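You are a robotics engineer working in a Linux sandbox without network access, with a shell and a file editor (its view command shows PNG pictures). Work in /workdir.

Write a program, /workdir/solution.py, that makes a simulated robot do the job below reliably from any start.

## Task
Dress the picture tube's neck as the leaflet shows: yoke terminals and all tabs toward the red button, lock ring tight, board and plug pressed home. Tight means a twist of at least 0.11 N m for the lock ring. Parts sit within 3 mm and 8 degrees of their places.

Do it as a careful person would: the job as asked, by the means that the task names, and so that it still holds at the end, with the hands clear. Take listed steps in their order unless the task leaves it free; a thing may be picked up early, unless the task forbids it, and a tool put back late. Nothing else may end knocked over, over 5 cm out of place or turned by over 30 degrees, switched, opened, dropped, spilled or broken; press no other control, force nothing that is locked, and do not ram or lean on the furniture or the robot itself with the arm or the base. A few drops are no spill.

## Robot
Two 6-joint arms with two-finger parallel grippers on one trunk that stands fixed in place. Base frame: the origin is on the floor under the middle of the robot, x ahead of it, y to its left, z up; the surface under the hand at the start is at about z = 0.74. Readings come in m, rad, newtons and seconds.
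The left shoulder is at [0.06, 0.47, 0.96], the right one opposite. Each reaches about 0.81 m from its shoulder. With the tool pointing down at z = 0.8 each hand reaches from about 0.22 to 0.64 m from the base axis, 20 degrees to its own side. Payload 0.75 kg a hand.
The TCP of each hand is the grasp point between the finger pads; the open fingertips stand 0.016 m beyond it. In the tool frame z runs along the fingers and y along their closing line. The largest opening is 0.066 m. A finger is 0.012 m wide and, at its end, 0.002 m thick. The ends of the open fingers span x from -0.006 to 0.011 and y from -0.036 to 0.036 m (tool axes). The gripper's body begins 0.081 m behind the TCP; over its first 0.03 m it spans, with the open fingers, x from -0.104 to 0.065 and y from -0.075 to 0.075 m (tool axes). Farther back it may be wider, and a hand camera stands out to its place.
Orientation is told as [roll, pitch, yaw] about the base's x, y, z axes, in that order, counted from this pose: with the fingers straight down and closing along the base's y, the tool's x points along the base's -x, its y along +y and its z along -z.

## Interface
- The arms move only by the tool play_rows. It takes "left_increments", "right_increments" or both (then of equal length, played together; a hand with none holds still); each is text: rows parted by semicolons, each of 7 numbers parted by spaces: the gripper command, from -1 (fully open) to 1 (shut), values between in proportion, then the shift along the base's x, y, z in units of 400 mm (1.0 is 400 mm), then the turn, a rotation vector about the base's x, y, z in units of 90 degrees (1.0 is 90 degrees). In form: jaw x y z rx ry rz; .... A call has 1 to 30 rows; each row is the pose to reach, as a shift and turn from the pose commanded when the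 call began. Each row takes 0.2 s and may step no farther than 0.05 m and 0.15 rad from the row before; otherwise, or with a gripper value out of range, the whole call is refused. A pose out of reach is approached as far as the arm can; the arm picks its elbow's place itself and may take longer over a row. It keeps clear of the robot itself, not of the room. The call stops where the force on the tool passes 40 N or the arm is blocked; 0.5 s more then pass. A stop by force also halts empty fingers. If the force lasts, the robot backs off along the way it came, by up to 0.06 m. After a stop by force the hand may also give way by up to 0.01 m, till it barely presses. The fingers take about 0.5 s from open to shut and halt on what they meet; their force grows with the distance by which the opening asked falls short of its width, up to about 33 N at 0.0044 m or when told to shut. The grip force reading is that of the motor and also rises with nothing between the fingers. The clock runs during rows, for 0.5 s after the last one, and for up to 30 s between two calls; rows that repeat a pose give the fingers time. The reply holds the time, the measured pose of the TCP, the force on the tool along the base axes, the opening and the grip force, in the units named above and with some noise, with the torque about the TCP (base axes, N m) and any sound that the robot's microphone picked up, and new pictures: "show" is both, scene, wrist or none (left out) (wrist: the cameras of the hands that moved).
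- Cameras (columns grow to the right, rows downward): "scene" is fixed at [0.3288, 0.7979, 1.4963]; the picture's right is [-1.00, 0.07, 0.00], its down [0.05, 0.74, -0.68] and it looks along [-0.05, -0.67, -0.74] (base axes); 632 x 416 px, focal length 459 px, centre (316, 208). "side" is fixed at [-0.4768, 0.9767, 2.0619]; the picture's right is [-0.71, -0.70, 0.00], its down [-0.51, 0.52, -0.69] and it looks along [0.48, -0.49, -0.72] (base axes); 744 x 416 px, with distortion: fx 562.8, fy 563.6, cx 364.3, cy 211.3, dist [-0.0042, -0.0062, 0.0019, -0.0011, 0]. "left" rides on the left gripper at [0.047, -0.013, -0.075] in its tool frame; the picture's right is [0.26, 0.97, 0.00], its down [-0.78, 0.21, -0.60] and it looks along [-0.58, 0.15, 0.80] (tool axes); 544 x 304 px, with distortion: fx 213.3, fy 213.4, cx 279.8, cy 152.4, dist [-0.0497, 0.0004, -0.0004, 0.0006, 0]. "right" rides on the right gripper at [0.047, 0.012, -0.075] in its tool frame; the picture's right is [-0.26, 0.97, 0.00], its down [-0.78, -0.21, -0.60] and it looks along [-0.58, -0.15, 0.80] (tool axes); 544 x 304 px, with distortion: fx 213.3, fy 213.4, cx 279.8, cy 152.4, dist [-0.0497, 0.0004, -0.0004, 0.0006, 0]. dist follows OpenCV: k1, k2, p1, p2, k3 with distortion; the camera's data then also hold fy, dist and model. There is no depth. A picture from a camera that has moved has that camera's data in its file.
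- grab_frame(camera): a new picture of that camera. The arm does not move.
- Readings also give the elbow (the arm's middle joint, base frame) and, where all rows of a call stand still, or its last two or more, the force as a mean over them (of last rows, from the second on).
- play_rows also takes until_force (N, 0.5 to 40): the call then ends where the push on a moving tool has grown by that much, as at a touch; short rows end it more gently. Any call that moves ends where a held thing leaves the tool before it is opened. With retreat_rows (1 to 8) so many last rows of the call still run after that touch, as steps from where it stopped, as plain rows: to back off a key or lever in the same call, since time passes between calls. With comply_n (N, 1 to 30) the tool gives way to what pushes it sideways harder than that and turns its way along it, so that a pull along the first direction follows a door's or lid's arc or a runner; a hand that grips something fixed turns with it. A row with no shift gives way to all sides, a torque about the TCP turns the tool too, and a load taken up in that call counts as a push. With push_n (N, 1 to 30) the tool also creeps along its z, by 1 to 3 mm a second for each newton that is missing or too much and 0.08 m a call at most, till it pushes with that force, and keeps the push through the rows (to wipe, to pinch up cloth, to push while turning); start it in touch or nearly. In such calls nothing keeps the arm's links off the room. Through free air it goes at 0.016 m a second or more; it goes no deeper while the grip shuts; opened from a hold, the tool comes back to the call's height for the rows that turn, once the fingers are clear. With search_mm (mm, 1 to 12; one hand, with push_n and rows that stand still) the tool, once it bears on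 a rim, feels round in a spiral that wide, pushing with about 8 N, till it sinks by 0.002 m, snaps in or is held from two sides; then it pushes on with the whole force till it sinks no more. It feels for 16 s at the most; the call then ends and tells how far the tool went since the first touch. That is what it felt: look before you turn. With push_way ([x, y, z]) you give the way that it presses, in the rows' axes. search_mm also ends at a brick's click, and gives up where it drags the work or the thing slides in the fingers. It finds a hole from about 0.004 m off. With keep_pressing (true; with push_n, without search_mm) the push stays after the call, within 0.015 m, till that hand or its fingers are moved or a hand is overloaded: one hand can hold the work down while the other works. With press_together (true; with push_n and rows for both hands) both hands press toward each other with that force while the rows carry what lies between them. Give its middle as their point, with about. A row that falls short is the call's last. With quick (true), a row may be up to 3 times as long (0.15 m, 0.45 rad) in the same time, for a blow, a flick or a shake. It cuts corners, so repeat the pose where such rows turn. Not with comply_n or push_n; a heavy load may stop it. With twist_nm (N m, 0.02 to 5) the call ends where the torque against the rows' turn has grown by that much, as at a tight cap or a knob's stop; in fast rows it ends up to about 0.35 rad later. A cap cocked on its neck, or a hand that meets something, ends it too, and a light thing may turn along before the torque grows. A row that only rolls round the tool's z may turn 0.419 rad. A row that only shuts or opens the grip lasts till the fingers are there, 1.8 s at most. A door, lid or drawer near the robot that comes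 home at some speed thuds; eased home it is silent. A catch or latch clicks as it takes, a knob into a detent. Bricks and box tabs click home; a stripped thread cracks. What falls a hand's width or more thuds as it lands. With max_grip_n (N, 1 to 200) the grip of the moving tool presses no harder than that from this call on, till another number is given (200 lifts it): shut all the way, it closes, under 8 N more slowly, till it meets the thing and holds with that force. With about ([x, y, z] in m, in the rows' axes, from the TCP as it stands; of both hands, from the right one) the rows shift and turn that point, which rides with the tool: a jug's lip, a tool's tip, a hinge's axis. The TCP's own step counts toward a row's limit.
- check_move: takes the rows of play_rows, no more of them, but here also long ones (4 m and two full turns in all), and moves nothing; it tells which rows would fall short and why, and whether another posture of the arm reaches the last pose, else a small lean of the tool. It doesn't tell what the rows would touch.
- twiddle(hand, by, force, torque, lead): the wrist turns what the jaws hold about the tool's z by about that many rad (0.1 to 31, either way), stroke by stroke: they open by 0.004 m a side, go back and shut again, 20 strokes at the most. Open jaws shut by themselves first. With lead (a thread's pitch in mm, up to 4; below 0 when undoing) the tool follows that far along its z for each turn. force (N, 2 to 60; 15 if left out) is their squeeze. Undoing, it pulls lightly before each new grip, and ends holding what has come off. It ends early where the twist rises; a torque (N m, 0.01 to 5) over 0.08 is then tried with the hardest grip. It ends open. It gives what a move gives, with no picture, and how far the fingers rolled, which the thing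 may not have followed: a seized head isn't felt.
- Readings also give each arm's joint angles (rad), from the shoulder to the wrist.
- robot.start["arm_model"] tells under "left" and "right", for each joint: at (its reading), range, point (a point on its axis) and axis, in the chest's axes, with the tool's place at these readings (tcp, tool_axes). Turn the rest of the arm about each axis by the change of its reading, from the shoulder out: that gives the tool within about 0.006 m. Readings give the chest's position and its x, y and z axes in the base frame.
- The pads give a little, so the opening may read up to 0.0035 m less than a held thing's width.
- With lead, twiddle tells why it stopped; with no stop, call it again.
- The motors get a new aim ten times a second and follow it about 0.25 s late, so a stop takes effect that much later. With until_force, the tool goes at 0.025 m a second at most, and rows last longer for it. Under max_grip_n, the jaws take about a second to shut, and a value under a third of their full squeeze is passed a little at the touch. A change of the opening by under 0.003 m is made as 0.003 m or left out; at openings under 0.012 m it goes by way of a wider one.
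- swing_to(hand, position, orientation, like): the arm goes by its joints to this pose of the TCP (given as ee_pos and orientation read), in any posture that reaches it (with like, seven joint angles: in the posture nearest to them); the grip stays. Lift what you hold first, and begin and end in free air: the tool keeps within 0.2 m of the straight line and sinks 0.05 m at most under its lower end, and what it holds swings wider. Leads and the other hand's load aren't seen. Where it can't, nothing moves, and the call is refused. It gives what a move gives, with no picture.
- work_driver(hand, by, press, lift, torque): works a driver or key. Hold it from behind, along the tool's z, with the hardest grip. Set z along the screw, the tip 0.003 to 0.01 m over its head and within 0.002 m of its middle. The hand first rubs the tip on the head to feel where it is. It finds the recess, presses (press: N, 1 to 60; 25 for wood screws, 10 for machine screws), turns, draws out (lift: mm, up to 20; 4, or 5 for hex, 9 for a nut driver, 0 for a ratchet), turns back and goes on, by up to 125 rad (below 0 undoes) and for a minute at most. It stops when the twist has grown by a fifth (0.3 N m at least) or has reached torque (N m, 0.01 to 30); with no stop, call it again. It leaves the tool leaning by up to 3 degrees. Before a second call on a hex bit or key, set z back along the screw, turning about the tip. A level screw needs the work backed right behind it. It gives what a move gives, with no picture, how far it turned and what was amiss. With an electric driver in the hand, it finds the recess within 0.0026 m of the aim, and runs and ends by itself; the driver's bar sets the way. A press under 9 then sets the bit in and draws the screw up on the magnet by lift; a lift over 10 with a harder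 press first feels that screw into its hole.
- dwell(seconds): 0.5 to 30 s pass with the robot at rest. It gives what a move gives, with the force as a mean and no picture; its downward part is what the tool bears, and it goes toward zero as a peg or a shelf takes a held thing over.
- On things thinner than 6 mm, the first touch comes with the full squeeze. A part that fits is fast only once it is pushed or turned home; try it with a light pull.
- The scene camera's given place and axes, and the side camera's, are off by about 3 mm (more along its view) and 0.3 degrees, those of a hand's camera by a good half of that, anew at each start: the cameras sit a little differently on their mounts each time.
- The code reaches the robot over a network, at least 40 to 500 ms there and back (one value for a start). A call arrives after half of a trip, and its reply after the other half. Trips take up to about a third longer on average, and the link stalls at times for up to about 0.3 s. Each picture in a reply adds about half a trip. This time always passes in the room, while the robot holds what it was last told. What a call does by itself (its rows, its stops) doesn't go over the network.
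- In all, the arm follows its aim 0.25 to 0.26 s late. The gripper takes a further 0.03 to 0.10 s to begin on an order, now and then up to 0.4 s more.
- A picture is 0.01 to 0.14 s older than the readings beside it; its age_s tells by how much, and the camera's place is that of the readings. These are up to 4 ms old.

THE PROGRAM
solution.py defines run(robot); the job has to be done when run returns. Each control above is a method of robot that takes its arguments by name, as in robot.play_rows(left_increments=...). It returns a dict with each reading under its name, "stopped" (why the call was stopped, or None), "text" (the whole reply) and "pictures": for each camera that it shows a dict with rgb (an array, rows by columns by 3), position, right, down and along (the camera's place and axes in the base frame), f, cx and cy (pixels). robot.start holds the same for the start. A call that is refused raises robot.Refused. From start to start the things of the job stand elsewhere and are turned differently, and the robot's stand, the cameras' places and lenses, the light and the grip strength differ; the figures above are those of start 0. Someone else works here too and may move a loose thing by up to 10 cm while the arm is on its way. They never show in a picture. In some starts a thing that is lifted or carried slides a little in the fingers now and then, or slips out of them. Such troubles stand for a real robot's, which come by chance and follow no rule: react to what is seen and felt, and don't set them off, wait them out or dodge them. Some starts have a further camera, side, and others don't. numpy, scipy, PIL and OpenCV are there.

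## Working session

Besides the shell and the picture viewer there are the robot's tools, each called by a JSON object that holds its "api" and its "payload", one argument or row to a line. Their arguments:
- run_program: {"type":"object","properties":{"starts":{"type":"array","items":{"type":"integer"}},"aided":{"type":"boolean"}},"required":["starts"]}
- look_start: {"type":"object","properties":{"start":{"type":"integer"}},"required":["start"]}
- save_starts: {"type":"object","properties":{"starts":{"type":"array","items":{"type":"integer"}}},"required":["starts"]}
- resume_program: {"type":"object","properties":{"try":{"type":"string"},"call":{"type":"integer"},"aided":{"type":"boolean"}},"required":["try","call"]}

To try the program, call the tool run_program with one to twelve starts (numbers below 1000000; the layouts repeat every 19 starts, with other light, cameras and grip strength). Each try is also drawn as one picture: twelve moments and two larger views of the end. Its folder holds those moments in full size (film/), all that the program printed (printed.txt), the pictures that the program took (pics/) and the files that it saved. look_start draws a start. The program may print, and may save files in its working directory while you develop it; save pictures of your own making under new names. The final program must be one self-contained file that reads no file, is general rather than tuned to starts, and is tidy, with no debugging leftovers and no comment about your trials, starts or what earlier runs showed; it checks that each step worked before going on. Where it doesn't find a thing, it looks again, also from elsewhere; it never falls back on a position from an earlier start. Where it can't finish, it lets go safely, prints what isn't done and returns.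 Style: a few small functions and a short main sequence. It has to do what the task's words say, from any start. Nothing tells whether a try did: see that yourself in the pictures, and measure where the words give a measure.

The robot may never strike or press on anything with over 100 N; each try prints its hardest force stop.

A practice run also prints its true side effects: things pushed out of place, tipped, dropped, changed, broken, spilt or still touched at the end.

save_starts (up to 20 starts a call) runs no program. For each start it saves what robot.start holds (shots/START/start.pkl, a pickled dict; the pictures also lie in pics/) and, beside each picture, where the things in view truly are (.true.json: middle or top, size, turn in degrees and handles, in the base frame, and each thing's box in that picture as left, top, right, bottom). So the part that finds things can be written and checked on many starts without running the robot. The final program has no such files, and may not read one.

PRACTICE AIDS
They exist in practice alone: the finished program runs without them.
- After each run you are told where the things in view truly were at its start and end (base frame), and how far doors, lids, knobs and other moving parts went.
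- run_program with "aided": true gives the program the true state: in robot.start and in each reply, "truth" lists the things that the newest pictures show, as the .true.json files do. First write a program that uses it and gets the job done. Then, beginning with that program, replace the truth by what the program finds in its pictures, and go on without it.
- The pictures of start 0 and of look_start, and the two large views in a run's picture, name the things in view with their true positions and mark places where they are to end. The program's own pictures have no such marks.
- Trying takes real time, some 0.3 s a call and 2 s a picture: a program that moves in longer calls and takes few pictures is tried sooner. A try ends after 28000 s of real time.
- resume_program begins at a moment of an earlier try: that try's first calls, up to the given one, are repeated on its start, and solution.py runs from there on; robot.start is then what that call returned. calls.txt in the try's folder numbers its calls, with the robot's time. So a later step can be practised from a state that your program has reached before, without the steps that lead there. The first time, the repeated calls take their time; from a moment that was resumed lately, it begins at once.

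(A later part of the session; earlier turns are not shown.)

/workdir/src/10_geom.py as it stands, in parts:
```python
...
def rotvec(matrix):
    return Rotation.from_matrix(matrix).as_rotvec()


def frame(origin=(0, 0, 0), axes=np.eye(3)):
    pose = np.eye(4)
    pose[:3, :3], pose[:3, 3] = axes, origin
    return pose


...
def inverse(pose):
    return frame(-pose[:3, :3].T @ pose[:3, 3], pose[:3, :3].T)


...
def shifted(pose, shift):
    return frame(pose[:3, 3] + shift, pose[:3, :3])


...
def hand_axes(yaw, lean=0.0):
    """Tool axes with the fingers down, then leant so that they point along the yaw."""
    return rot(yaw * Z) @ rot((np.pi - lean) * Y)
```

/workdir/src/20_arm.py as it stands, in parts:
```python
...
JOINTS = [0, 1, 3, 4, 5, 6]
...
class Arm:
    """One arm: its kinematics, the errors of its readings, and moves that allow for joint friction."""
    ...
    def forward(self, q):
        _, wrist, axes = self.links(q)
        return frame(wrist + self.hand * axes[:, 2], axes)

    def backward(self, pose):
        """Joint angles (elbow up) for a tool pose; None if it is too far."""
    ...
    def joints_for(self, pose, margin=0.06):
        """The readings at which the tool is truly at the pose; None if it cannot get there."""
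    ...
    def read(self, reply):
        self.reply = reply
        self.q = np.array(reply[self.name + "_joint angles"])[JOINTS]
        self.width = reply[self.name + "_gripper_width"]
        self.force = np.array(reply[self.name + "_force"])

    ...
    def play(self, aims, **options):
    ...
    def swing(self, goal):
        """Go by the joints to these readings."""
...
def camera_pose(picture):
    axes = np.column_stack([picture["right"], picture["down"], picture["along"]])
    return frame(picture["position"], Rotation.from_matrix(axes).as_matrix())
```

View /workdir/v/a.png

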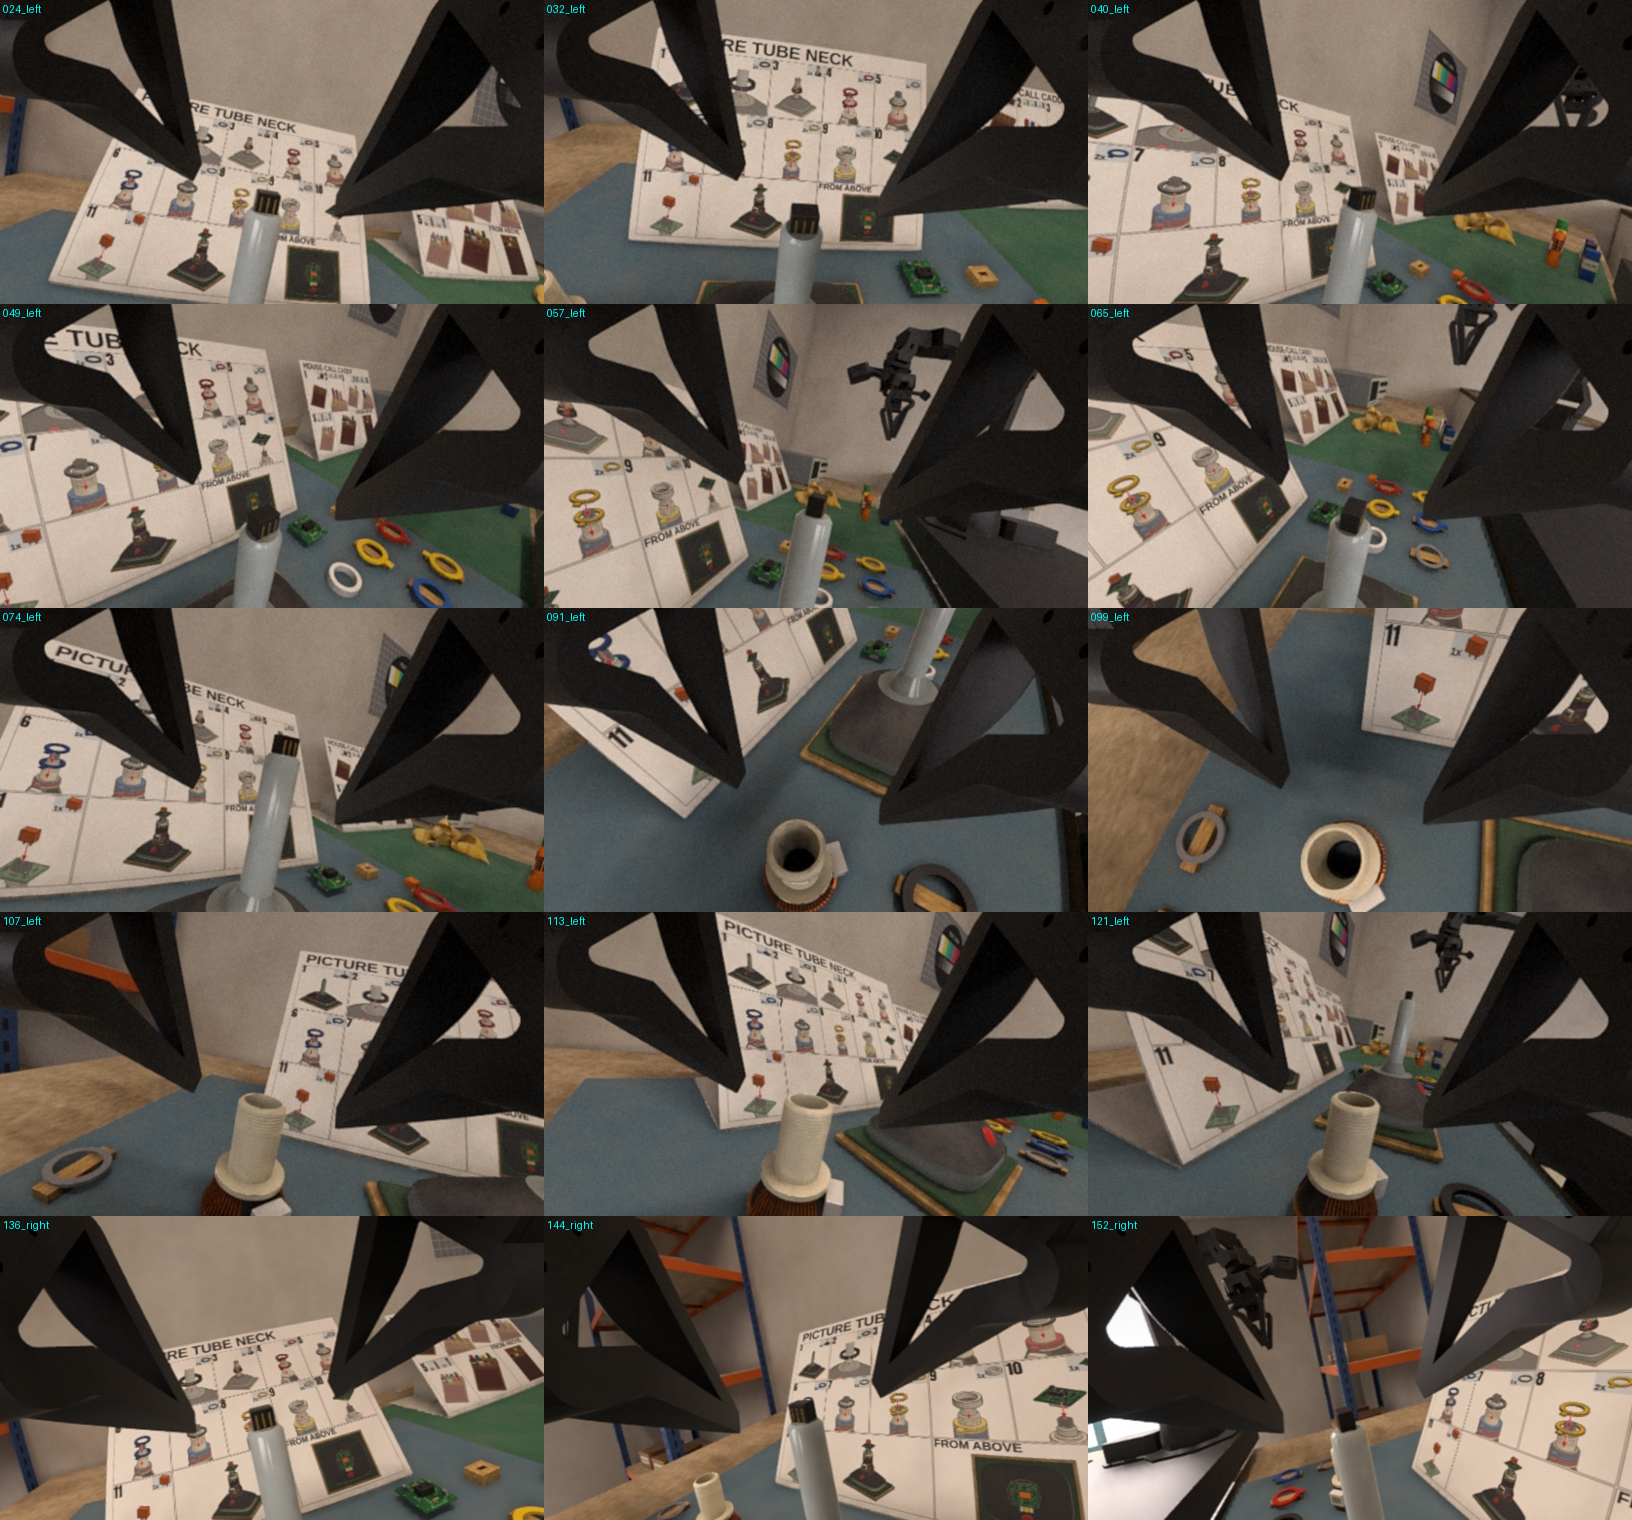

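```bash
cd /workdir; cat dev/e4.py; cat tools/pose.py; cat tools/bundle.py; cat dev/k2.py | head -60; head -30 runs/007_start8/calls.txt; cat runs/007_start8/printed.txt
```

```text
def run(robot):
    st=robot.start; last=st; L=[]; rng=np.random.default_rng(1)
    tube=np.array([t for t in st['truth'] if t['name']=='picture tube'][0]['centre'])
    K={h:Kin(h) for h in('left','right')}
    cmd={h:(np.array(st[h+'_ee_pos']),ori(*st[h+'_orientation'])) for h in K}
    def goq(h,q):
        nonlocal last
        q0=K[h].ik(*cmd[h])
        n=1
        while True:
            P=[K[h].fk(q0+(q-q0)*i/n) for i in range(n+1)]
            if max(max(np.linalg.norm(a[0]-b[0])/0.04,np.linalg.norm(rv(a[1]@b[1].T))/0.14) for a,b in zip(P,P[1:]))<1: break
            n+=1
        for k in range(1,n+1,20):
            p0,Ra=cmd[h]
            rows=[[-1,*((p-p0)/0.4),*(rv(R@Ra.T)/(np.pi/2))] for p,R in P[k:k+20]]
            last=robot.play_rows(**{h+'_increments':';'.join(' '.join(f'{v:.6f}' for v in r) for r in rows)})
            if last['stopped']: print('STOP',last['stopped'])
            cmd[h]=P[k:k+20][-1]
        L.append((h,q,{k:v for k,v in last.items() if k not in('pictures','truth')},None))
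    for h in K:
        p,R=cmd[h]; goq(h,K[h].ik(K[h].sh+[0.3,0.1*K[h].s,0.08],att(0,0)))
    for h in K:
        sg=-K[h].s; n=0
        while n<30:
            tgt=tube+[rng.uniform(-0.09,-0.02),sg*rng.uniform(0.12,0.3),0]; tgt[2]=0.76
            yaw=rng.uniform(-1.2,1.2) if n%5 else rng.uniform(-3,3); R=att(yaw,rng.uniform(-0.25,0.35))@rx(rng.uniform(-.1,.1))
            p=tgt-R@np.array([0.01,0,0])+[0,0,rng.uniform(0.11,0.2)]
            if n>=24: p=np.r_[tube[:2],0.99]+[rng.uniform(-.03,0),sg*rng.uniform(0,.05),0]; R=att(rng.uniform(-.8,.8),rng.uniform(0.,.35))
            elif abs(p[1]-tube[1])<0.16: continue
            q=K[h].ik(p,R)
            if q is None or q[2]<0.45 or (q<LO+.1).any() or (q>HI-.1).any(): continue
            if n==24: goq(h,K[h].ik(np.r_[tube[0]-.05,tube[1]+sg*.2,1.0],att(0,0.2)))
            goq(h,q+rng.choice([-1,1],6)*0.03*(1,1,1,1,1,1)[0]*np.array([1,1,1,1,1,1])*0.8)
            goq(h,q)
            r=robot.grab_frame(camera=h)
            L[-1]=L[-1][:3]+(r['pictures'][h],); n+=1
        goq(h,K[h].ik(K[h].sh+[0.3,0.1*K[h].s,0.08],att(0,0)))
    pickle.dump((st,L),open('L.pkl','wb'))
import sys,pickle,glob,json,itertools
sys.path.insert(0,'/workdir/dev')
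from vis0 import *
np.set_printoptions(precision=2,suppress=True,linewidth=200)
names={(-.09,.16):'black',(-.09,.24):'red',(-.09,.315):'blue',(-.005,.315):'grey',(-.09,-.16):'grey',(-.09,-.235):'blue',(-.09,-.31):'yellow',(-.005,-.235):'yellow',(-.005,-.31):'red'}
DIM={'black':(.0275,.019,.756,.762),'grey':(.02075,.0152,.756,.759),'white':(.0207,.0152,.748,.76)}
for c in('red','blue','yellow'):DIM[c]=(.0226,.0152,.756,.76)
def rings(st):
    tb=np.array([t for t in st['truth'] if t['name']=='picture tube'][0]['centre'])
    return [(tb[:2]+k,c) for k,c in names.items()]+[(np.array(t['centre'][:2]),'white') for t in st['truth'] if t['name']=='lock ring']
def fingers(pics):
    s=np.percentile(np.array([p['rgb'].astype(np.float32).max(2) for p in pics]),70,axis=0)
    return cv2.dilate((s<62).astype(np.uint8),np.ones((7,7)))
def solve(v,rs,fm):
    pose=(v.p,v.R); det=[]
    for c,col in rs:
        R,r,z0,z1=DIM[col]
        im,ok,P=ortho(v,z1,c-.075,c+.075,.001); m=(like(feat(im),col)*ok).astype(np.float32)
        k=annulus(r+.001,R-.001,.001,35)-.5*annulus(R+.002,R+.006,.001,35)-.5*annulus(0.004,r-.004,.001,35)
        s=cv2.filter2D(m,-1,k)[35:-35,35:-35]; i=np.unravel_index(s.argmax(),s.shape)
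        if s.max()>.5 and np.linalg.norm(v.p[:2]-c)<.3: det.append((np.r_[c,z1],v.project(P[35:-35,35:-35][i])))
    if len(det)<3: return None
    X=np.array([d[0] for d in det]);U=np.array([d[1] for d in det])
    r=least_squares(lambda x:np.r_[(v.project(X,(v.p+x[:3],v.R@mat(x[3:])))-U).ravel(),x[:3]/.01,x[3:]/.08],np.zeros(6),loss='soft_l1'); pose=(v.p+r.x[:3],v.R@mat(r.x[3:]))
    for w in(3,2,2):
        O=[]
        for i,(c,col) in enumerate(rs):
            R,r,z0,z1=DIM[col]
            if np.linalg.norm(np.r_[c,z1]-pose[0])>.36: continue
            for rad,sg in((R,1),(r,-1)):
                p,u=circle(c,rad,z1,40); face=((pose[0]-p)*u*sg).sum(1)>0
                W=np.outer(face,[0,0,z0-z1]); Pm=p+W*.5
                uv=v.project(Pm,pose);t=v.project(Pm+np.cross([0,0,1],u*sg)*1e-4,pose)-uv;t/=np.linalg.norm(t,axis=1)[:,None]+1e-12; n=np.c_[-t[:,1],t[:,0]]
                t0,ok=steps(v,uv,n,w,col); j=np.clip(uv.round().astype(int),0,[543,303]); ok&=v.inside(uv,5)&(fm[j[:,1],j[:,0]]==0)
                if col=='white': ok&=~face
                if sg>0 and col in HUES: ok&=abs(u[:,1])>.35
                O.append(np.c_[p,W,u*sg,uv+n*t0[:,None],n,np.full(len(p),i),np.full(len(p),sg)][ok])
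        O=np.concatenate(O)
        if len(O)<100: return None
        def res(x): return np.r_[((v.project(O[:,:3]+O[:,3:6]*(.5+x[6]),(pose[0]+x[:3],pose[1]@mat(x[3:6])))-O[:,9:11])*O[:,11:13]).sum(1)+x[7],x[6:]]
        r=least_squares(res,np.zeros(8),loss='cauchy',f_scale=.5); pose=(pose[0]+r.x[:3],pose[1]@mat(r.x[3:6]))
    return pose,O,r.fun[:-2],r.x[6:]
if __name__=='__main__':
  for f in sys.argv[1:]:
    st,L=pickle.load(open(f,'rb')); rs=rings(st); out=[]
    for h in('left','right'):
        D=[x for x in L if x[0]==h and x[3]]; fm=fingers([x[3] for x in D])
        for k,x in enumerate(D):
            v=View(x[3]); r=solve(v,rs,fm)
            if r is None: continue
            pose,O,rr,nu=r
            out.append((h,k,x,r))
            if k<14: print(h,k,len(O),len(set(O[:,13])),'med %.2f'%np.median(abs(rr)),nu,(pose[0]-v.p)*1e3,np.degrees(rv(pose[1]@v.R.T)),np.degrees(rv(v.R.T@pose[1])))
    pickle.dump(out,open(f.replace('L.pkl','P.pkl'),'wb')); print(len(out))
import sys,pickle,glob,json,itertools
sys.path.insert(0,'/workdir/dev');sys.path.insert(0,'/workdir/tools')
from pose import *
from fr import grav
MP={'left':np.array([.0467,-.0124,-.0755]),'right':np.array([.0467,.0124,-.0755])}
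MR={'left':mat(np.radians([-31.15,-23.97,72.45])),'right':mat(np.radians([-25.7,-33.37,100.8]))}
def run(f,h,use,verbose=False):
    out=[o for o in pickle.load(open(f,'rb')) if o[0]==h and np.median(abs(o[3][2]))<.42]; K=Kin(h)
    D=[]
    for _,k,x,(pose,O,rr,nu) in out:
        v=View(x[3]); R=v.R@MR[h].T; p=v.p-R@MP[h]; q=K.ik(p,R)
        D.append((v,q,grav(K,q),O[::2],np.sign(x[1]-q),k))
    blocks={'j':6,'sag':6,'base':6,'cam':6,'intr':3,'play':6,'gsign':6,'k':2}
    prior={'j':.05,'sag':.02,'base':.02,'cam':np.r_[[.003]*3,[.004]*3],'intr':np.array([2,2,2.]),'play':.01,'gsign':.02,'k':.5,'tool':np.r_[[.01]*3,[.06]*3]}
    blocks['tool']=6
    idx={};n=0
    for b in blocks: idx[b]=slice(n,n+blocks[b]); n+=blocks[b]
    sig=np.concatenate([np.ones(blocks[b])*prior[b] for b in blocks]); act=np.concatenate([np.arange(n)[idx[b]] for b in use+['k']])
    def cam(x,d):
        v,q,G,O,s,k=d
        p,R=K.fk(q+x[idx['j']]+x[idx['sag']]*G+x[idx['play']]*s+x[idx['gsign']]*np.tanh(G/.1)); b=x[idx['base']]; Rb=mat(b[3:]); p=Rb@(p-K.sh)+K.sh+b[:3];R=Rb@R
        t=x[idx['tool']]; p=p+R@t[:3]; R=R@mat(t[3:])
        c=x[idx['cam']]; return p+R@(MP[h]+c[:3]),R@mat(c[3:])@MR[h]
    def one(x,d,pose):
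        v,q,G,O,s,k=d; kk=x[idx['k']]; i=x[idx['intr']]
        uv=v.project(O[:,:3]+O[:,3:6]*(.5+kk[0]),pose); uv=(uv-v.c)*(1+i[2]/213)+v.c+i[:2]
        return ((uv-O[:,9:11])*O[:,11:13]).sum(1)+kk[1]
    def full(y): x=np.zeros(n);x[act]=y*sig[act];return x
    def res(y):
        x=full(y); return np.concatenate([one(x,d,cam(x,d)) for d in D]+[y])
    r=least_squares(res,np.zeros(len(act)),loss='soft_l1',f_scale=.5); x=full(r.x)
    print(f[-12:-6],h,len(D),'+'.join(use),'med %.3f'%np.median(abs(r.fun)),*[f'\n     {b} {x[idx[b]]*(1e3 if b not in("intr","k") else 1)}' for b in use+['k'] if verbose])
    return x,D,cam
if __name__=='__main__':
  for f in glob.glob('runs/006*/P.pkl'):
    for h in('left','right'):
        for use in (['j','cam'],['j','cam','sag'],['j','cam','sag','base'],['j','cam','sag','base','tool'],['j','cam','sag','base','tool','play'],['j','cam','sag','base','tool','play','gsign','intr']):
            run(f,h,use,len(use)in(3,8))
import numpy as np, cv2, os, pickle, time
from scipy.spatial.transform import Rotation as Rot
R0=np.diag([-1.,1.,-1.])
def ori(r,p,y): return Rot.from_euler('xyz',[r,p,y]).as_matrix()@R0
def rx(a): c,s=np.cos(a),np.sin(a); return np.array([[1,0,0],[0,c,-s],[0,s,c]])
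def ry(a): c,s=np.cos(a),np.sin(a); return np.array([[c,0,s],[0,1,0],[-s,0,c]])
def rz(a): c,s=np.cos(a),np.sin(a); return np.array([[c,-s,0],[s,c,0],[0,0,1]])
def att(yaw,tilt): return rz(yaw)@ry(-tilt)@R0
def rv(R): return Rot.from_matrix(R).as_rotvec()
def mat(w): return Rot.from_rotvec(w).as_matrix()
J=[0,1,3,4,5,6]
UP=np.array([0.05955,0,0.3]);FORE=0.3;HAND=0.1998
LO=np.array([-3.05,-1.81,0.035,-3.05,-1.83,-3.05]);HI=np.array([3.05,1.22,3.10,3.05,2.19,3.05])
class Kin:
    def __init__(s,h):
        s.s=-1 if h=='left' else 1; s.sh=np.array([0.06,-0.47*s.s,0.96])
    def fk(s,q,full=False):
        A=rz(s.s*q[0]);B=A@ry(q[1]);e=s.sh+B@UP;C=B@ry(q[2]);w=e+C[:,2]*FORE
        D=C@rz(s.s*q[3]);E=D@ry(q[4]);R=E@rz(s.s*q[5]);p=w+R[:,2]*HAND
        if full: return p,R,np.array([s.sh,s.sh,e,w,w,w]),np.array([s.s*A[:,2],A[:,1],A[:,1],s.s*C[:,2],D[:,1],s.s*R[:,2]])
        return p,R
    def jac(s,q):
        p,R,P,A=s.fk(q,True); return np.r_[np.cross(A,p-P).T,A.T]
    def ik(s,p,R):
        w=p-R[:,2]*HAND-s.sh; d=np.linalg.norm(w); L=np.linalg.norm(UP); a0=np.arctan2(UP[0],UP[2])
        c=(d*d-L*L-FORE**2)/(2*L*FORE)
        if abs(c)>1: return None
        b=np.arccos(c); h=np.arctan2(w[1],w[0])
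        q2=np.arctan2(np.hypot(w[0],w[1]),w[2])-np.arctan2(FORE*np.sin(b),L+FORE*c)-a0; q3=b+a0
        M=(rz(h)@ry(q2+q3)).T@R
        return np.array([s.s*h,q2,q3,s.s*np.arctan2(M[1,2],M[0,2]),np.arccos(np.clip(M[2,2],-1,1)),s.s*np.arctan2(M[2,1],-M[2,0])])
1 2.6 s play_rows
2 3.6 s play_rows
3 4.7 s play_rows
4 5.7 s play_rows
5 6.7 s play_rows
6 7.7 s play_rows
7 7.8 s grab_frame
8 9.7 s play_rows
9 10.7 s play_rows
10 11.8 s play_rows
11 12.8 s play_rows
12 14.0 s play_rows
13 14.1 s grab_frame
14 16.6 s play_rows
15 17.6 s play_rows
16 18.7 s play_rows
17 19.7 s play_rows
18 20.7 s play_rows
19 21.7 s play_rows
20 21.8 s grab_frame
21 23.5 s play_rows
22 24.5 s play_rows
23 25.6 s play_rows
24 26.6 s play_rows
25 27.6 s play_rows
26 28.6 s play_rows
27 28.7 s grab_frame
28 31.0 s play_rows
29 32.0 s play_rows
30 33.1 s play_rows
0.1958924286862886 0.30588739758283606 0.3000015499959958 0.1997435856291761 [ 46.1 -12.9 -75.5]
0.19593300476287245 0.3058506334798083 0.3000509956657368 0.1997485669535579 [ 46.8  12.1 -75.5]
park [5.7 2.  1.2 1.8 2.2] true 0.8 [ 0.3  3.7 -0.9  1.   0.8 -0.4] [ 7.  14.  15.1  3.   3.5  8.5]
park [2.4 1.2 1.  1.5 0.5] true 1.3 [-1.   0.2  1.1  3.3 -0.1 -3.3] [ 8.  20.1 14.   3.   5.   7.5]
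neck [6.1 1.8 3.6 2.5 0.5] true 1.7 [-1.9  1.6  1.2 -2.8 -1.5  2.3] [ 8.5 20.1 13.2  2.6  3.7  5.6]
neck [2.  2.  5.3 1.6 2.9] true 1.3 [-0.6 -1.2  1.5 -0.5 -2.9  0.1] [ 8.8 20.1  9.7  2.6  4.1  5.6]
neck [6.8 1.5 1.  0.6 2.4] true 3.5 [ -2.2   0.8  -0.3 -11.2  -1.9  10.4] [ 9.  20.1 10.2  2.6  3.9  5.6]
neck [15.9  1.4  2.   1.7  0.8] true 1.4 [-1.9  0.2  2.2 -1.7 -2.5 -0.5] [ 7.9 20.1 10.2  2.6  3.6  7.9]
neck [5.5 1.3 1.7 0.8 0.7] true 3.0 [-3.8  4.  -1.1  2.2  0.7 -3.9] [ 7.9 20.2 10.7  3.1  3.5 11. ]
neck [4.4 2.3 1.4 1.6 2.1] true 2.8 [-2.7  1.1  1.1 -0.7 -1.6 -3. ] [ 7.7 20.2 10.7  2.6  3.5  7.5]
neck [10.3  1.1  0.7  1.1  0.7] true 2.7 [-1.6  1.6  0.7 -6.9 -1.1  5.5] [ 7.1 21.9  9.1  2.5  3.5  5.5]
park [6.3 2.7 1.  0.6 0.8] true 0.7 [-1.8  0.1  1.1 -0.9 -1.1  0.5] [ 7.1 18.4 12.2  3.5  4.5  5.5]
yoke [3.3 2.5 1.8 1.7 0.9] true 2.3 [-2.2  2.  -0.9 -2.4 -1.1 -1.1] [ 7.1 18.4  7.5  2.5  6.2  6.4]
yoke [2.9 1.1 1.1 0.6 1.1] true 1.5 [-0.9 -0.8  0.8 -0.2 -0.6 -1.1] [ 7.1 18.4  7.5  2.5  3.5  8.9]
yoke [6.4 0.6 2.2 0.8 0.8] true 2.0 [-1.   1.7  0.3 -1.3 -0.9  2.6] [ 7.1 19.4  7.5  2.5  3.5  8.9]
yoke [3.  2.  0.3] true 1.2 [-3.5  3.1 -0.6  5.9  3.9 -8.6] [ 7.8 18.4  7.5  2.5  3.5  8.9]
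yoke [20.4  2.3  1.1  0.5  0.5] true 2.4 [-2.4  2.3 -3.3 -0.3 -0.2 -3.5] [ 7.8 19.1  7.5  4.5  5.5 11.4]
park [8.4 1.7 1.7 2.1 0.8] true 0.5 [-1.9  1.6 -0.3  0.5  0.6 -0.8] [ 8.8 15.6  9.3  4.5  3.5  8.3]
neck [9.6 2.6 3.2 2.  0.2] true 0.5 [-0.3  0.4  0.1  0.7 -2.   0.6] [ 5.9 14.  15.1  4.   3.5  6.4]
neck [5.9 1.3 2.3 1.4 3.5] true 2.6 [ 0.3  1.  -0.2  7.   0.4 -8.8] [ 5.4 14.  14.2  4.   3.5 18.2]
neck [11.4  4.   1.2  0.6  1.4] true 2.1 [-0.1 -1.1  1.4 -1.4  0.8 -1.5] [ 5.4 18.5 15.7  3.2  3.5  8.2]
park [8.9 1.1 1.1 3.2 1. ] true 1.1 [-0.1  1.5 -0.1  0.4 -0.8 -1.1] [ 8.  18.5 14.9  2.5  3.5  6.9]
board [4.9 1.1 2.6 1.9 2.9] true 2.6 [ 0.3  0.3 -0.5 -0.3  1.  -1. ] [ 8.  18.5 13.9  2.5  3.5  6.9]
board [6.1 1.8 0.6 1.6 0.9] true 1.4 [-0.   0.1  0.4 -1.5 -0.3  0.7] [ 8.  22.  13.4  3.1  4.5  5.5]
Traceback (most recent call last):
  File "solution.py", line 318, in run
    visit(R,aimed(B,yaw,lean,(.0,0,.045)),'board')
    ~~~~~^^^^^^^^^^^^^^^^^^^^^^^^^^^^^^^^^^^^^^^^^
  File "solution.py", line 295, in visit
    a.go(pose)
    ~~~~^^^^^^
  File "solution.py", line 240, in go
    return self.follow(self.line(goal, step), **options)
                       ~~~~~~~~~^^^^^^^^^^^^
  File "solution.py", line 236, in line
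    raise Trouble(f"the {self.name} arm cannot reach that far")
<run_path>.Trouble: the right arm cannot reach that far
```

```bash
cd /workdir; cat > dev/m2.py <<'EOF'
import pickle
def run(robot):
    np.set_printoptions(precision=2,suppress=True,linewidth=200)
    a=Arm(robot,'right'); out=[]
    q=a.joints_for(frame((.35,-.2,.9),hand_axes(0,.1))); a.swing(q)
    print(robot.start.keys())
    def rec(tag,pic=True):
        r0=a.reply
        r=robot.grab_frame(camera='right'); p=r['pictures']['right']
        out.append((tag,a.aim.copy(),{k:v for k,v in r0.items() if k!='pictures'},{k:v for k,v in r.items() if k!='pictures'},{k:v for k,v in p.items() if k!='rgb'}))
    for i in range(4):
        rec('still'); a.read(robot.dwell(seconds=1))
    print(out[0])
    g=a.forward(a.aim)
    for ax,n,s in((X,10,.001),(X,14,-.001),(Z,10,.0015),(Z,14,-.0015)):
        for i in range(n):
            g=shifted(g,ax*s); a.play([a.backward(g)]); rec('step')
    pickle.dump((robot.start,out),open('M.pkl','wb'))
EOF
cat src/10_geom.py src/20_arm.py dev/m2.py > solution.py
```

```text
(no output)
```

{"api": "run_program", "payload": {
  "starts": [8]
}}

```text
start 8: the program ran to its end; ended at 57 s after 105 calls; force stops 0; side effects: none; picture: runs/008_start8/film.png
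truly, at the start (base frame, m): rubber cushion middle [0.285, 0.16, 0.759], turned -90.0 degrees; deflection yoke middle [0.384, 0.19, 0.791], turned -45.0 degrees; magnet ring middle [0.365, -0.31, 0.758], turned -90.0 degrees; magnet ring middle [0.29, 0.24, 0.758], turned 90.0 degrees; spacer ring middle [0.37, 0.315, 0.757], turned -90.0 degrees; magnet ring middle [0.28, -0.235, 0.758], turned -90.0 degrees; magnet ring middle [0.28, 0.315, 0.758], turned -90.0 degrees; spacer ring middle [0.285, -0.16, 0.757], turned -90.0 degrees; magnet ring middle [0.29, -0.31, 0.758], turned 90.0 degrees; magnet ring middle [0.365, -0.235, 0.758], turned -90.0 degrees; lock ring middle [0.37, -0.16, 0.754], turned -90.0 degrees; neck board middle [0.455, -0.18, 0.76], turned -90.0 degrees; spark gap plug middle [0.404, -0.335, 0.754], turned 92.0 degrees; picture tube middle [0.375, 0.0, 0.841], turned -90.0 degrees; tube job board middle [0.44, 0.0, 0.752], turned -90.0 degrees; tube leaflet middle [0.601, 0.0, 0.881], turned -90.0 degrees
truly, at the end (base frame, m): rubber cushion middle [0.285, 0.16, 0.759], turned -90.0 degrees; deflection yoke middle [0.384, 0.19, 0.791], turned -45.0 degrees; magnet ring middle [0.365, -0.31, 0.758], turned -90.0 degrees; magnet ring middle [0.29, 0.24, 0.758], turned 90.0 degrees; spacer ring middle [0.37, 0.315, 0.757], turned -90.0 degrees; magnet ring middle [0.28, -0.235, 0.758], turned -90.0 degrees; magnet ring middle [0.28, 0.315, 0.758], turned -90.0 degrees; spacer ring middle [0.285, -0.16, 0.757], turned -90.0 degrees; magnet ring middle [0.29, -0.31, 0.758], turned 90.0 degrees; magnet ring middle [0.365, -0.235, 0.758], turned -90.0 degrees; lock ring middle [0.37, -0.16, 0.754], turned -90.0 degrees; neck board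 middle [0.455, -0.18, 0.76], turned -90.0 degrees; spark gap plug middle [0.404, -0.335, 0.754], turned 92.0 degrees; picture tube middle [0.375, 0.0, 0.841], turned -90.0 degrees; tube job board middle [0.44, 0.0, 0.752], turned -90.0 degrees; tube leaflet middle [0.601, 0.0, 0.881], turned -90.0 degrees
dict_keys(['stopped', 'text', 'clock', 'left_ee_pos', 'left_orientation', 'left_force', 'left_ft_torque', 'left_gripper_width', 'left_gripper_force', 'left_joint angles', 'left_elbow', 'right_ee_pos', 'right_orientation', 'right_force', 'right_ft_torque', 'right_gripper_width', 'right_gripper_force', 'right_joint angles', 'right_elbow', 'chest position', 'chest axes', 'pictures', 'arm_model'])
('still', array([ 0.78,  0.19,  1.88, -0.09,  1.  ,  0.82]), {'stopped': None, 'text': "clock: 1.8\nleft_ee_pos: [0.3819, 0.1688, 0.9816]\nleft_orientation: [0.014, 0.014, -0.004]\nleft_force: [1.8, -1.3, 2.1]\nleft_ft_torque: [0.03, 0.11, -0.01]\nleft_gripper_width: 0.0661\nleft_gripper_force: 0.0\nleft_joint angles: [0.752, 0.311, 0.0, 1.415, 0.0, 1.436, 0.749]\nleft_elbow: [0.1679, 0.3689, 1.227]\nright_ee_pos: [0.3492, -0.2021, 0.9022]\nright_orientation: [0.0, -0.096, 0.003]\nright_force: [4.7, 6.1, -1.9]\nright_ft_torque: [0.0, 0.04, -0.08]\nright_gripper_width: 0.0661\nright_gripper_force: 0.0\nright_joint angles: [0.782, 0.194, 0.0, 1.871, -0.08, 1.011, 0.819]\nright_elbow: [0.142, -0.3881, 1.2427]\nright joints allow a turn about the tool's z of: [2.094, -3.84]\nchest position: [-0.0001, -0.0, 0.9601]\nchest axes: [[1.0, 0.0, 0.0], [0.0, 1.0, 0.0], [0.0, 0.0, 1.0]]", 'clock': 1.8, 'left_ee_pos': [0.3819, 0.1688, 0.9816], 'left_orientation': [0.014, 0.014, -0.004], 'left_force': [1.8, -1.3, 2.1], 'left_ft_torque': [0.03, 0.11, -0.01], 'left_gripper_width': 0.0661, 'left_gripper_force':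 0.0, 'left_joint angles': [0.752, 0.311, 0.0, 1.415, 0.0, 1.436, 0.749], 'left_elbow': [0.1679, 0.3689, 1.227], 'right_ee_pos': [0.3492, -0.2021, 0.9022], 'right_orientation': [0.0, -0.096, 0.003], 'right_force': [4.7, 6.1, -1.9], 'right_ft_torque': [0.0, 0.04, -0.08], 'right_gripper_width': 0.0661, 'right_gripper_force': 0.0, 'right_joint angles': [0.782, 0.194, 0.0, 1.871, -0.08, 1.011, 0.819], 'right_elbow': [0.142, -0.3881, 1.2427], "right joints allow a turn about the tool's z of": [2.094, -3.84], 'chest position': [-0.0001, -0.0, 0.9601], 'chest axes': [[1.0, 0.0, 0.0], [0.0, 1.0, 0.0], [0.0, 0.0, 1.0]]}, {'stopped': None, 'text': 'taken', 'taken': ''}, {'position': array([ 0.29, -0.19,  0.97]), 'right': array([0.25, 0.97, 0.03]), 'down': array([ 0.71, -0.2 ,  0.67]), 'along': array([ 0.65, -0.15, -0.74]), 'f': 213.3, 'cx': 279.8, 'cy': 152.4, 'fy': 213.4, 'dist': array([-0.05,  0.  , -0.  ,  0.  ,  0.  ]), 'model': 'radial', 'age_s': 0.098})
```

```bash
cd /workdir; cat > tools/m2a.py <<'EOF'
import pickle,sys
exec(open('src/10_geom.py').read()+open('src/20_arm.py').read())
np.set_printoptions(precision=1,suppress=True,linewidth=220)
st,out=pickle.load(open('runs/008_start8/M.pkl','rb'))
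class R: start=st
a=Arm(R,'right')
def ori(r,p,y): return Rotation.from_euler('xyz',[r,p,y]).as_matrix()@np.diag([-1.,1,-1])
P0=a.forward(out[0][1])
print(out[0][4]['position'].tolist(),out[0][4]['right'].tolist())
def d(P): return np.r_[P[:3,3]-P0[:3,3],rotvec(P[:3,:3]@P0[:3,:3].T)]*1e3
for tag,aim,r0,r,p in out:
    q=np.array(r0['right_joint angles'])[JOINTS]
    E=frame(r0['right_ee_pos'],ori(*r0['right_orientation']))
    C=camera_pose(p)@inverse(a.mount)
    print(d(a.forward(aim))[[0,2]],'q',d(a.forward(q)),'ee',d(E),'cam',d(C),(a.backward(C)-out[0][1])*1e3,r0['right_force'])
EOF
python tools/m2a.py
```

```text
[0.2946, -0.1906, 0.9723] [0.2519, 0.9675, 0.025]
[0. 0.] q [-1.6  0.2 -0.1 -3.5 10.4  0.3] ee [-1.3  0.2  0.3 -2.2  9.7  0.1] cam [-1.8 -0.1 -0.2 -1.5  7.6  0.9] [ 1.  -0.2  0.5  5.3  6.  -2.9] [4.7, 6.1, -1.9]
[0. 0.] q [-1.6 -0.2  0.2 -1.1  5.8  1.7] ee [-1.8 -0.5  0.1 -0.2  6.7  1.3] cam [-1.9 -0.2 -0.2 -0.9  6.6  1. ] [ 0.9 -1.3  1.9  5.   4.5 -2.9] [5.2, 5.9, -1.5]
[0. 0.] q [-2.  -0.6  0.4 -1.1  5.8  1.7] ee [-1.9 -0.7  0.1 -0.2  6.7  1.3] cam [-2.  -0.5 -0.2 -1.   6.6  1. ] [ 0.5 -2.1  3.   4.9  4.3 -3.1] [5.1, 5.9, -1.7]
[0. 0.] q [-2.  -0.6  0.4 -1.1  5.8  1.7] ee [-1.9 -0.9  0.1 -0.2  6.7  1.3] cam [-1.9 -0.8 -0.  -1.   6.3  0.9] [ 0.  -2.9  3.9  4.7  4.  -3.4] [4.1, 4.1, -0.5]
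[1. 0.] q [-1.9 -1.5 -0.1 -1.7  6.5 -0.3] ee [-1.9 -1.   0.1 -0.2  6.7  1.3] cam [-2.  -1.  -0.  -0.8  6.   0.8] [-0.1 -3.7  5.   4.6  3.3 -3.4] [0.9, 2.6, -1.8]
[2. 0.] q [-1.3 -2.1 -0.1 -1.9  6.5 -0.3] ee [-1.3 -1.5  0.2 -0.2  4.7 -0.7] cam [-1.5 -1.6  0.1 -0.6  6.3  0. ] [-2.3 -3.7  4.5  5.1  3.7 -5.1] [-0.6, 0.6, -2.4]
[3. 0.] q [-1.2 -2.5  0.2 -2.2  6.5  0.6] ee [-1.  -2.2  0.2 -0.2  6.7 -0.7] cam [-1.  -2.   0.2 -1.1  6.3  0.2] [-3.9 -3.5  3.9  4.9  4.4 -6.7] [-3.1, -2.8, -1.5]
[4. 0.] q [-0.7 -2.   0.8 -0.8  5.1  0.6] ee [-0.8 -2.2  0.4 -0.2  4.7 -0.7] cam [-0.7 -2.   0.4 -0.8  5.9  0.1] [-4.2 -3.6  3.2  4.9  4.6 -7. ] [-3.3, -2.2, -2.3]
[5. 0.] q [ 0.4 -2.1  1.3  0.4  3.7  0.6] ee [ 0.4 -2.2  1.1 -0.2  2.7 -0.7] cam [ 0.6 -1.9  1.2  0.6  3.8  0.5] [-6.3 -3.2 -0.2  4.5  5.  -9.3] [-5.1, -3.6, -1.6]
[6. 0.] q [ 1.8 -1.8  2.7  2.2  1.4  1.5] ee [ 1.6 -2.1  2.3  1.8  2.7 -0.5] cam [ 1.7 -2.1  2.1  1.3  2.7  0.9] [ -8.6  -3.5  -3.2   4.6   6.9 -12.3] [-4.9, -4.9, -0.6]
[ 7. -0.] q [ 3.1 -2.2  2.9  2.7  0.7  0.5] ee [ 2.5 -2.5  2.1  1.8  2.7 -0.5] cam [ 2.7 -2.3  1.6  1.1  3.   1. ] [-10.8  -1.   -4.9   4.8   6.2 -14.6] [-6.9, -5.0, 0.3]
[8. 0.] q [ 4.  -2.5  2.9  1.7  1.4  0.3] ee [ 3.9 -2.2  2.7  2.8  0.7  1.6] cam [ 4.  -2.3  2.8  2.2  1.2  1.4] [-13.   -1.2  -9.    4.7   8.3 -17.4] [-5.7, -5.3, -0.5]
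[9. 0.] q [ 5.3 -2.3  2.4  1.4  1.3  1.3] ee [ 5.1 -2.   2.7  2.8  0.7  1.6] cam [ 4.9 -1.8  2.3  2.3  1.   1.7] [-13.7   2.4 -12.3   4.6   7.7 -18.3] [-6.4, -4.0, -0.6]
[10.  0.] q [ 5.9 -2.9  2.4  1.2  1.3  1.3] ee [ 5.6 -2.5  2.6  0.8  0.7  1.4] cam [ 5.7 -2.3  2.6  1.9  1.2  2.2] [-16.    2.8 -14.    4.8   9.2 -21.3] [-5.2, -5.3, -0.3]
[9. 0.] q [ 6.1 -2.6  2.7  1.9  0.6  1.3] ee [ 5.8 -2.4  2.7  2.8 -1.3  1.6] cam [ 5.8 -2.2  2.7  2.3  0.9  2.1] [-16.    2.9 -14.6   4.9   9.2 -21.3] [-5.7, -4.4, -0.3]
[8. 0.] q [ 6.1 -2.6  2.7  1.9  0.6  1.3] ee [ 5.9 -2.2  2.8  2.8 -1.3  1.6] cam [ 6.  -2.   2.7  2.4  0.7  2.1] [-16.    3.2 -15.    4.8   9.1 -21.2] [-3.6, -1.7, 0.0]
[ 7. -0.] q [ 6.1 -2.6  2.7  1.9  0.6  1.3] ee [ 5.9 -2.2  2.8  2.8 -1.3  1.6] cam [ 6.  -1.9  2.7  2.5  0.7  2.1] [-15.9   3.4 -15.2   4.8   9.1 -21. ] [-0.5, -1.0, 0.5]
[6. 0.] q [ 6.1 -2.6  2.7  1.9  0.6  1.3] ee [ 6.  -2.   2.8  2.8 -1.3  1.6] cam [ 6.  -1.8  2.7  2.8  0.4  2.1] [-15.7   3.4 -15.3   4.8   8.7 -20.8] [2.9, 1.8, 0.8]
[5. 0.] q [ 5.8 -1.7  2.8  3.5 -0.8  1.4] ee [ 5.6 -1.9  2.3  2.8 -1.3 -0.4] cam [ 5.4 -1.7  2.2  3.2  0.3  1. ] [-14.5   2.9 -12.7   4.8   6.5 -18.4] [4.3, 3.7, 1.0]
[4. 0.] q [ 5.6 -2.   2.5  3.  -0.  -0.5] ee [ 5.4 -2.   2.2  2.8 -1.3 -0.4] cam [ 5.3 -1.8  2.1  3.   0.6  1.1] [-14.3   3.  -12.4   4.8   6.4 -18.3] [4.1, 3.6, 1.0]
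[3. 0.] q [ 5.1 -1.4  2.5  3.1 -0.   0.5] ee [ 5.2 -1.4  2.1  2.8 -1.3 -0.4] cam [ 4.8 -1.2  1.9  2.9  0.8  0.7] [-12.5   3.7 -12.7   4.6   6.4 -15.9] [4.7, 3.4, 0.1]
[2. 0.] q [ 3.1 -2.2  0.8 -0.8  4.3  0.5] ee [ 3.2 -2.   1.  -0.2  2.7 -1.7] cam [ 3.1 -1.9  0.9  0.   4.   0.4] [-10.8   2.7  -7.5   4.7   6.7 -13.9] [5.3, 4.4, 0.1]
[1. 0.] q [ 2.8 -1.9  0.5  0.1  3.6 -0.4] ee [ 2.4 -2.3  0.4 -0.2  3.7 -0.7] cam [ 2.3 -2.   0.1 -0.6  4.9  0.1] [ -9.6   2.7  -4.8   4.7   5.2 -12.3] [5.1, 4.8, -0.4]
[0. 0.] q [ 1.2 -2.3 -0.8 -2.3  6.5 -1.3] ee [ 1.2 -2.3 -0.9 -2.2  5.7 -0.9] cam [ 1.1 -2.1 -1.  -1.7  6.1 -0.1] [-7.4  2.6 -0.4  4.4  2.7 -9.6] [6.8, 5.4, -1.0]
[-1.  0.] q [-0.1 -2.5 -0.4 -2.1  6.5 -1.3] ee [ 0.1 -2.3 -0.1 -0.2  3.7 -0.7] cam [-0.1 -2.2 -0.9 -1.6  6.  -0.2] [-5.6 -0.5  3.7  4.3  1.6 -7.6] [6.9, 5.3, -0.7]
[-2.  0.] q [-0.8 -2.  -0.4  0.3  4.5 -1. ] ee [-1.1 -2.2 -0.9 -0.2  3.7 -0.7] cam [-1.  -2.1 -0.8 -1.   5.9 -0.4] [-3.8 -2.5  6.3  4.4  0.8 -5.6] [5.9, 5.3, -1.0]
[-3.  0.] q [-2.  -2.6 -1.1 -1.6  6.7 -2. ] ee [-1.8 -2.3 -1.1 -0.2  3.7 -0.7] cam [-1.8 -2.1 -1.3 -1.   5.9 -0.5] [-2.4 -3.4  9.4  4.2 -1.4 -3.8] [6.3, 5.4, -0.3]
[-4.  0.] q [-2.4 -2.  -0.3 -0.1  5.2 -1. ] ee [-2.4 -2.1 -0.1  1.8  3.7 -0.5] cam [-2.6 -1.6 -0.   0.6  4.1 -0.4] [ 0.1 -7.2 10.2  3.9 -0.5 -1.3] [6.9, 4.8, -1.2]
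[-4.   1.5] q [-3.7 -1.   0.5  0.   5.2  0.9] ee [-3.4 -1.2  0.5 -0.2  3.7 -0.7] cam [-3.4 -1.3  0.4  0.   4.6  0.1] [ 2.2 -8.7 10.5  3.8  1.5  0.2] [6.4, 4.6, -1.5]
[-4.  3.] q [-5.  -2.5  0.2 -5.8 10.6  0.4] ee [-4.3 -2.7  0.6 -4.2  7.7 -1.1] cam [-4.3 -2.3  0.6 -4.2  8.6 -0.3] [ 2.1 -9.6 10.9  3.8  7.8 -0.1] [3.1, 3.5, -2.7]
[-4.   4.5] q [-5.2 -2.7  0.9 -5.9 10.6  0.2] ee [-4.7 -2.9  1.5 -5.2  7.7 -1.2] cam [-4.7 -2.7  1.3 -4.9  9.4 -0.2] [  2.  -11.6  10.9   4.1  10.9  -0.5] [3.9, 2.2, -3.2]
[-4.  6.] q [-5.7 -3.3  2.8 -6.  10.4 -0.1] ee [-5.3 -3.2  3.  -5.2  9.7 -1.2] cam [-5.3 -3.2  2.9 -5.6  9.7 -0.5] [  2.3 -16.2  11.3   4.   15.8  -0.2] [3.2, 1.6, -2.6]
[-4.   7.5] q [-5.9 -3.5  3.3 -8.2 12.4 -0.5] ee [-5.7 -3.7  3.5 -7.2 11.7 -1.4] cam [-5.7 -3.7  3.4 -7.8 11.6 -0.7] [  2.4 -17.1  10.8   3.9  20.   -0.3] [1.0, 1.3, -3.2]
[-4.  9.] q [-6.4 -4.   4.1 -9.7 13.7 -0.8] ee [-6.2 -4.3  4.1 -9.2 13.7 -1.6] cam [ -6.1  -3.9   4.  -10.1  13.5  -1. ] [  2.8 -17.4   8.8   3.9  25.4   0.1] [0.4, 1.1, -4.2]
[-4.  10.5] q [ -6.6  -4.4   5.3 -11.3  15.   -1.2] ee [ -6.2  -4.4   5.3 -11.2  13.7  -1.8] cam [ -6.4  -4.3   5.3 -11.2  14.5  -1.3] [  2.6 -20.    7.3   4.   31.   -0.2] [-0.6, 0.8, -4.3]
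[-4. 12.] q [ -6.6  -4.4   6.6 -11.4  14.8  -1.5] ee [ -6.4  -4.7   6.5 -11.2  13.7  -1.8] cam [ -6.5  -4.4   6.5 -11.2  14.8  -1.7] [  2.6 -22.2   5.9   4.4  34.7  -0.3] [-0.5, -0.6, -4.4]
[-4.  13.5] q [ -6.7  -4.5   8.  -10.8  14.   -1.7] ee [ -6.7  -4.8   8.1 -11.2  13.7  -1.8] cam [ -6.6  -4.5   7.8 -11.6  14.5  -1.6] [  2.7 -24.4   4.4   4.   38.6  -0.4] [-0.2, -0.7, -4.7]
[-4. 15.] q [ -6.5  -4.4  10.6 -10.2  13.1  -2.2] ee [ -6.6  -5.   10.4 -11.2  13.7  -3.8] cam [ -6.8  -4.8  10.1 -11.9  14.5  -2.1] [  2.8 -28.7   1.8   4.1  45.7  -0.4] [-0.2, 0.3, -4.6]
[-4.  13.5] q [ -6.5  -4.4  10.6 -10.2  13.1  -2.2] ee [-6.2 -4.6 10.9 -9.2 11.7 -3.6] cam [-6.3 -4.3 10.5 -9.9 12.6 -2. ] [  2.8 -29.1   0.7   4.1  44.4  -0.4] [-1.4, -0.6, -2.3]
[-4. 12.] q [-5.4 -3.2 11.2 -5.1  8.3 -1.9] ee [-5.5 -3.7 11.  -5.2  7.7 -3.2] cam [-5.5 -3.3 10.8 -5.6  8.9 -1.9] [  2.8 -28.8  -0.4   4.3  39.6  -0.3] [0.4, 0.2, -1.6]
[-4.  10.5] q [-4.4 -2.2 11.3 -0.   3.6 -1.3] ee [-4.6 -2.8 11.1 -0.2  2.7 -2.7] cam [-4.4 -2.5 11.  -1.1  3.9 -1.1] [  2.6 -28.9  -0.6   3.7  33.1  -0.4] [2.0, 1.3, 0.2]
[-4.  9.] q [-4.1 -1.9 11.7  2.1  1.5 -1.2] ee [-4.2 -2.3 11.2  1.8  0.7 -2.5] cam [-4.2 -1.9 11.2  1.3  1.9 -0.9] [  3.1 -29.2  -0.7   3.9  30.4  -0.2] [1.9, 2.0, 0.3]
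[-4.   7.5] q [-3.3 -1.  11.8  6.5 -2.6 -0.8] ee [-3.3 -1.2 11.2  5.8 -2.3 -2.1] cam [-3.4 -1.  11.   5.9 -2.3 -0.1] [  3.  -29.1  -0.    4.   23.4  -0.5] [3.2, 2.2, 2.0]
[-4.  6.] q [-3.3 -0.9 11.3  8.  -3.9 -0.5] ee [-3.1 -0.9 11.1  7.8 -4.3 -1.9] cam [-3.1 -0.7 10.9  7.5 -3.8  0. ] [  3.2 -29.    0.5   4.   20.6  -0.3] [2.7, 2.4, 1.5]
[-4.   4.5] q [-3.1 -0.6 10.4  9.6 -5.1 -0.1] ee [-2.9 -0.6 10.7  9.7 -7.3 -1.6] cam [-2.9 -0.5 10.7 10.3 -6.1  0.4] [  2.9 -29.8   2.5   4.1  15.7  -0.6] [1.2, 1.0, 2.1]
[-4.  3.] q [-3.1 -0.6  9.7 11.1 -6.4  0.3] ee [-3.2 -0.7  9.7 11.7 -8.3  0.6] cam [-3.4 -0.6  9.3 10.7 -6.4  0.8] [  3.4 -29.3   7.1   3.9  10.2   0.1] [1.0, 1.6, 3.0]
[-4.   1.5] q [-2.7 -0.1  9.  12.6 -7.7  0.6] ee [-3.  -0.6  8.6 11.7 -8.3  0.6] cam [-3.1 -0.2  8.6 10.7 -6.3  0.8] [  3.6 -26.8   6.2   3.9   8.6   0.3] [1.1, 0.3, 3.0]
[-4.  0.] q [-3.1 -0.5  7.4 13.5 -8.2  1.1] ee [-3.1 -0.3  7.1 13.7 -9.3  0.8] cam [-3.  -0.3  7.  12.7 -8.3  1.3] [  3.4 -25.9  11.1   3.5  -0.    0.4] [0.8, 0.4, 3.4]
[-4.  -1.5] q [-2.9 -0.2  5.6 13.6 -8.1  1.4] ee [-2.9 -0.5  5.5 13.7 -9.3  0.8] cam [-3.1 -0.2  5.2 12.7 -7.9  1.8] [  3.6 -23.2  14.1   3.6  -5.5   0.5] [1.0, 0.5, 2.7]
[-4. -3.] q [-3.1 -0.4  4.7 12.9 -7.3  1.6] ee [-2.9 -0.4  4.8 13.7 -9.3  0.8] cam [-3.2 -0.1  4.4 12.8 -7.7  2. ] [  3.7 -21.7  15.1   3.8  -7.9   0.5] [0.5, -0.1, 2.4]
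[-4.  -4.5] q [-3.2 -0.9  2.9 11.1 -7.7  2.9] ee [-3.1 -0.5  2.8 11.7 -8.3  0.6] cam [-3.3 -0.3  2.6 12.5 -7.3  2.2] [  3.5 -19.3  18.5   3.5 -13.3   0.6] [0.9, 1.3, 3.3]
[-4. -6.] q [-3.4 -1.1  0.5 10.1 -6.1  1.3] ee [-3.4 -0.7  1.1 11.7 -8.3  1.6] cam [-3.6 -0.7  0.9 11.7 -7.   2.8] [  3.6 -17.6  22.2   2.9 -17.8   0.7] [2.0, 1.4, 3.0]
```

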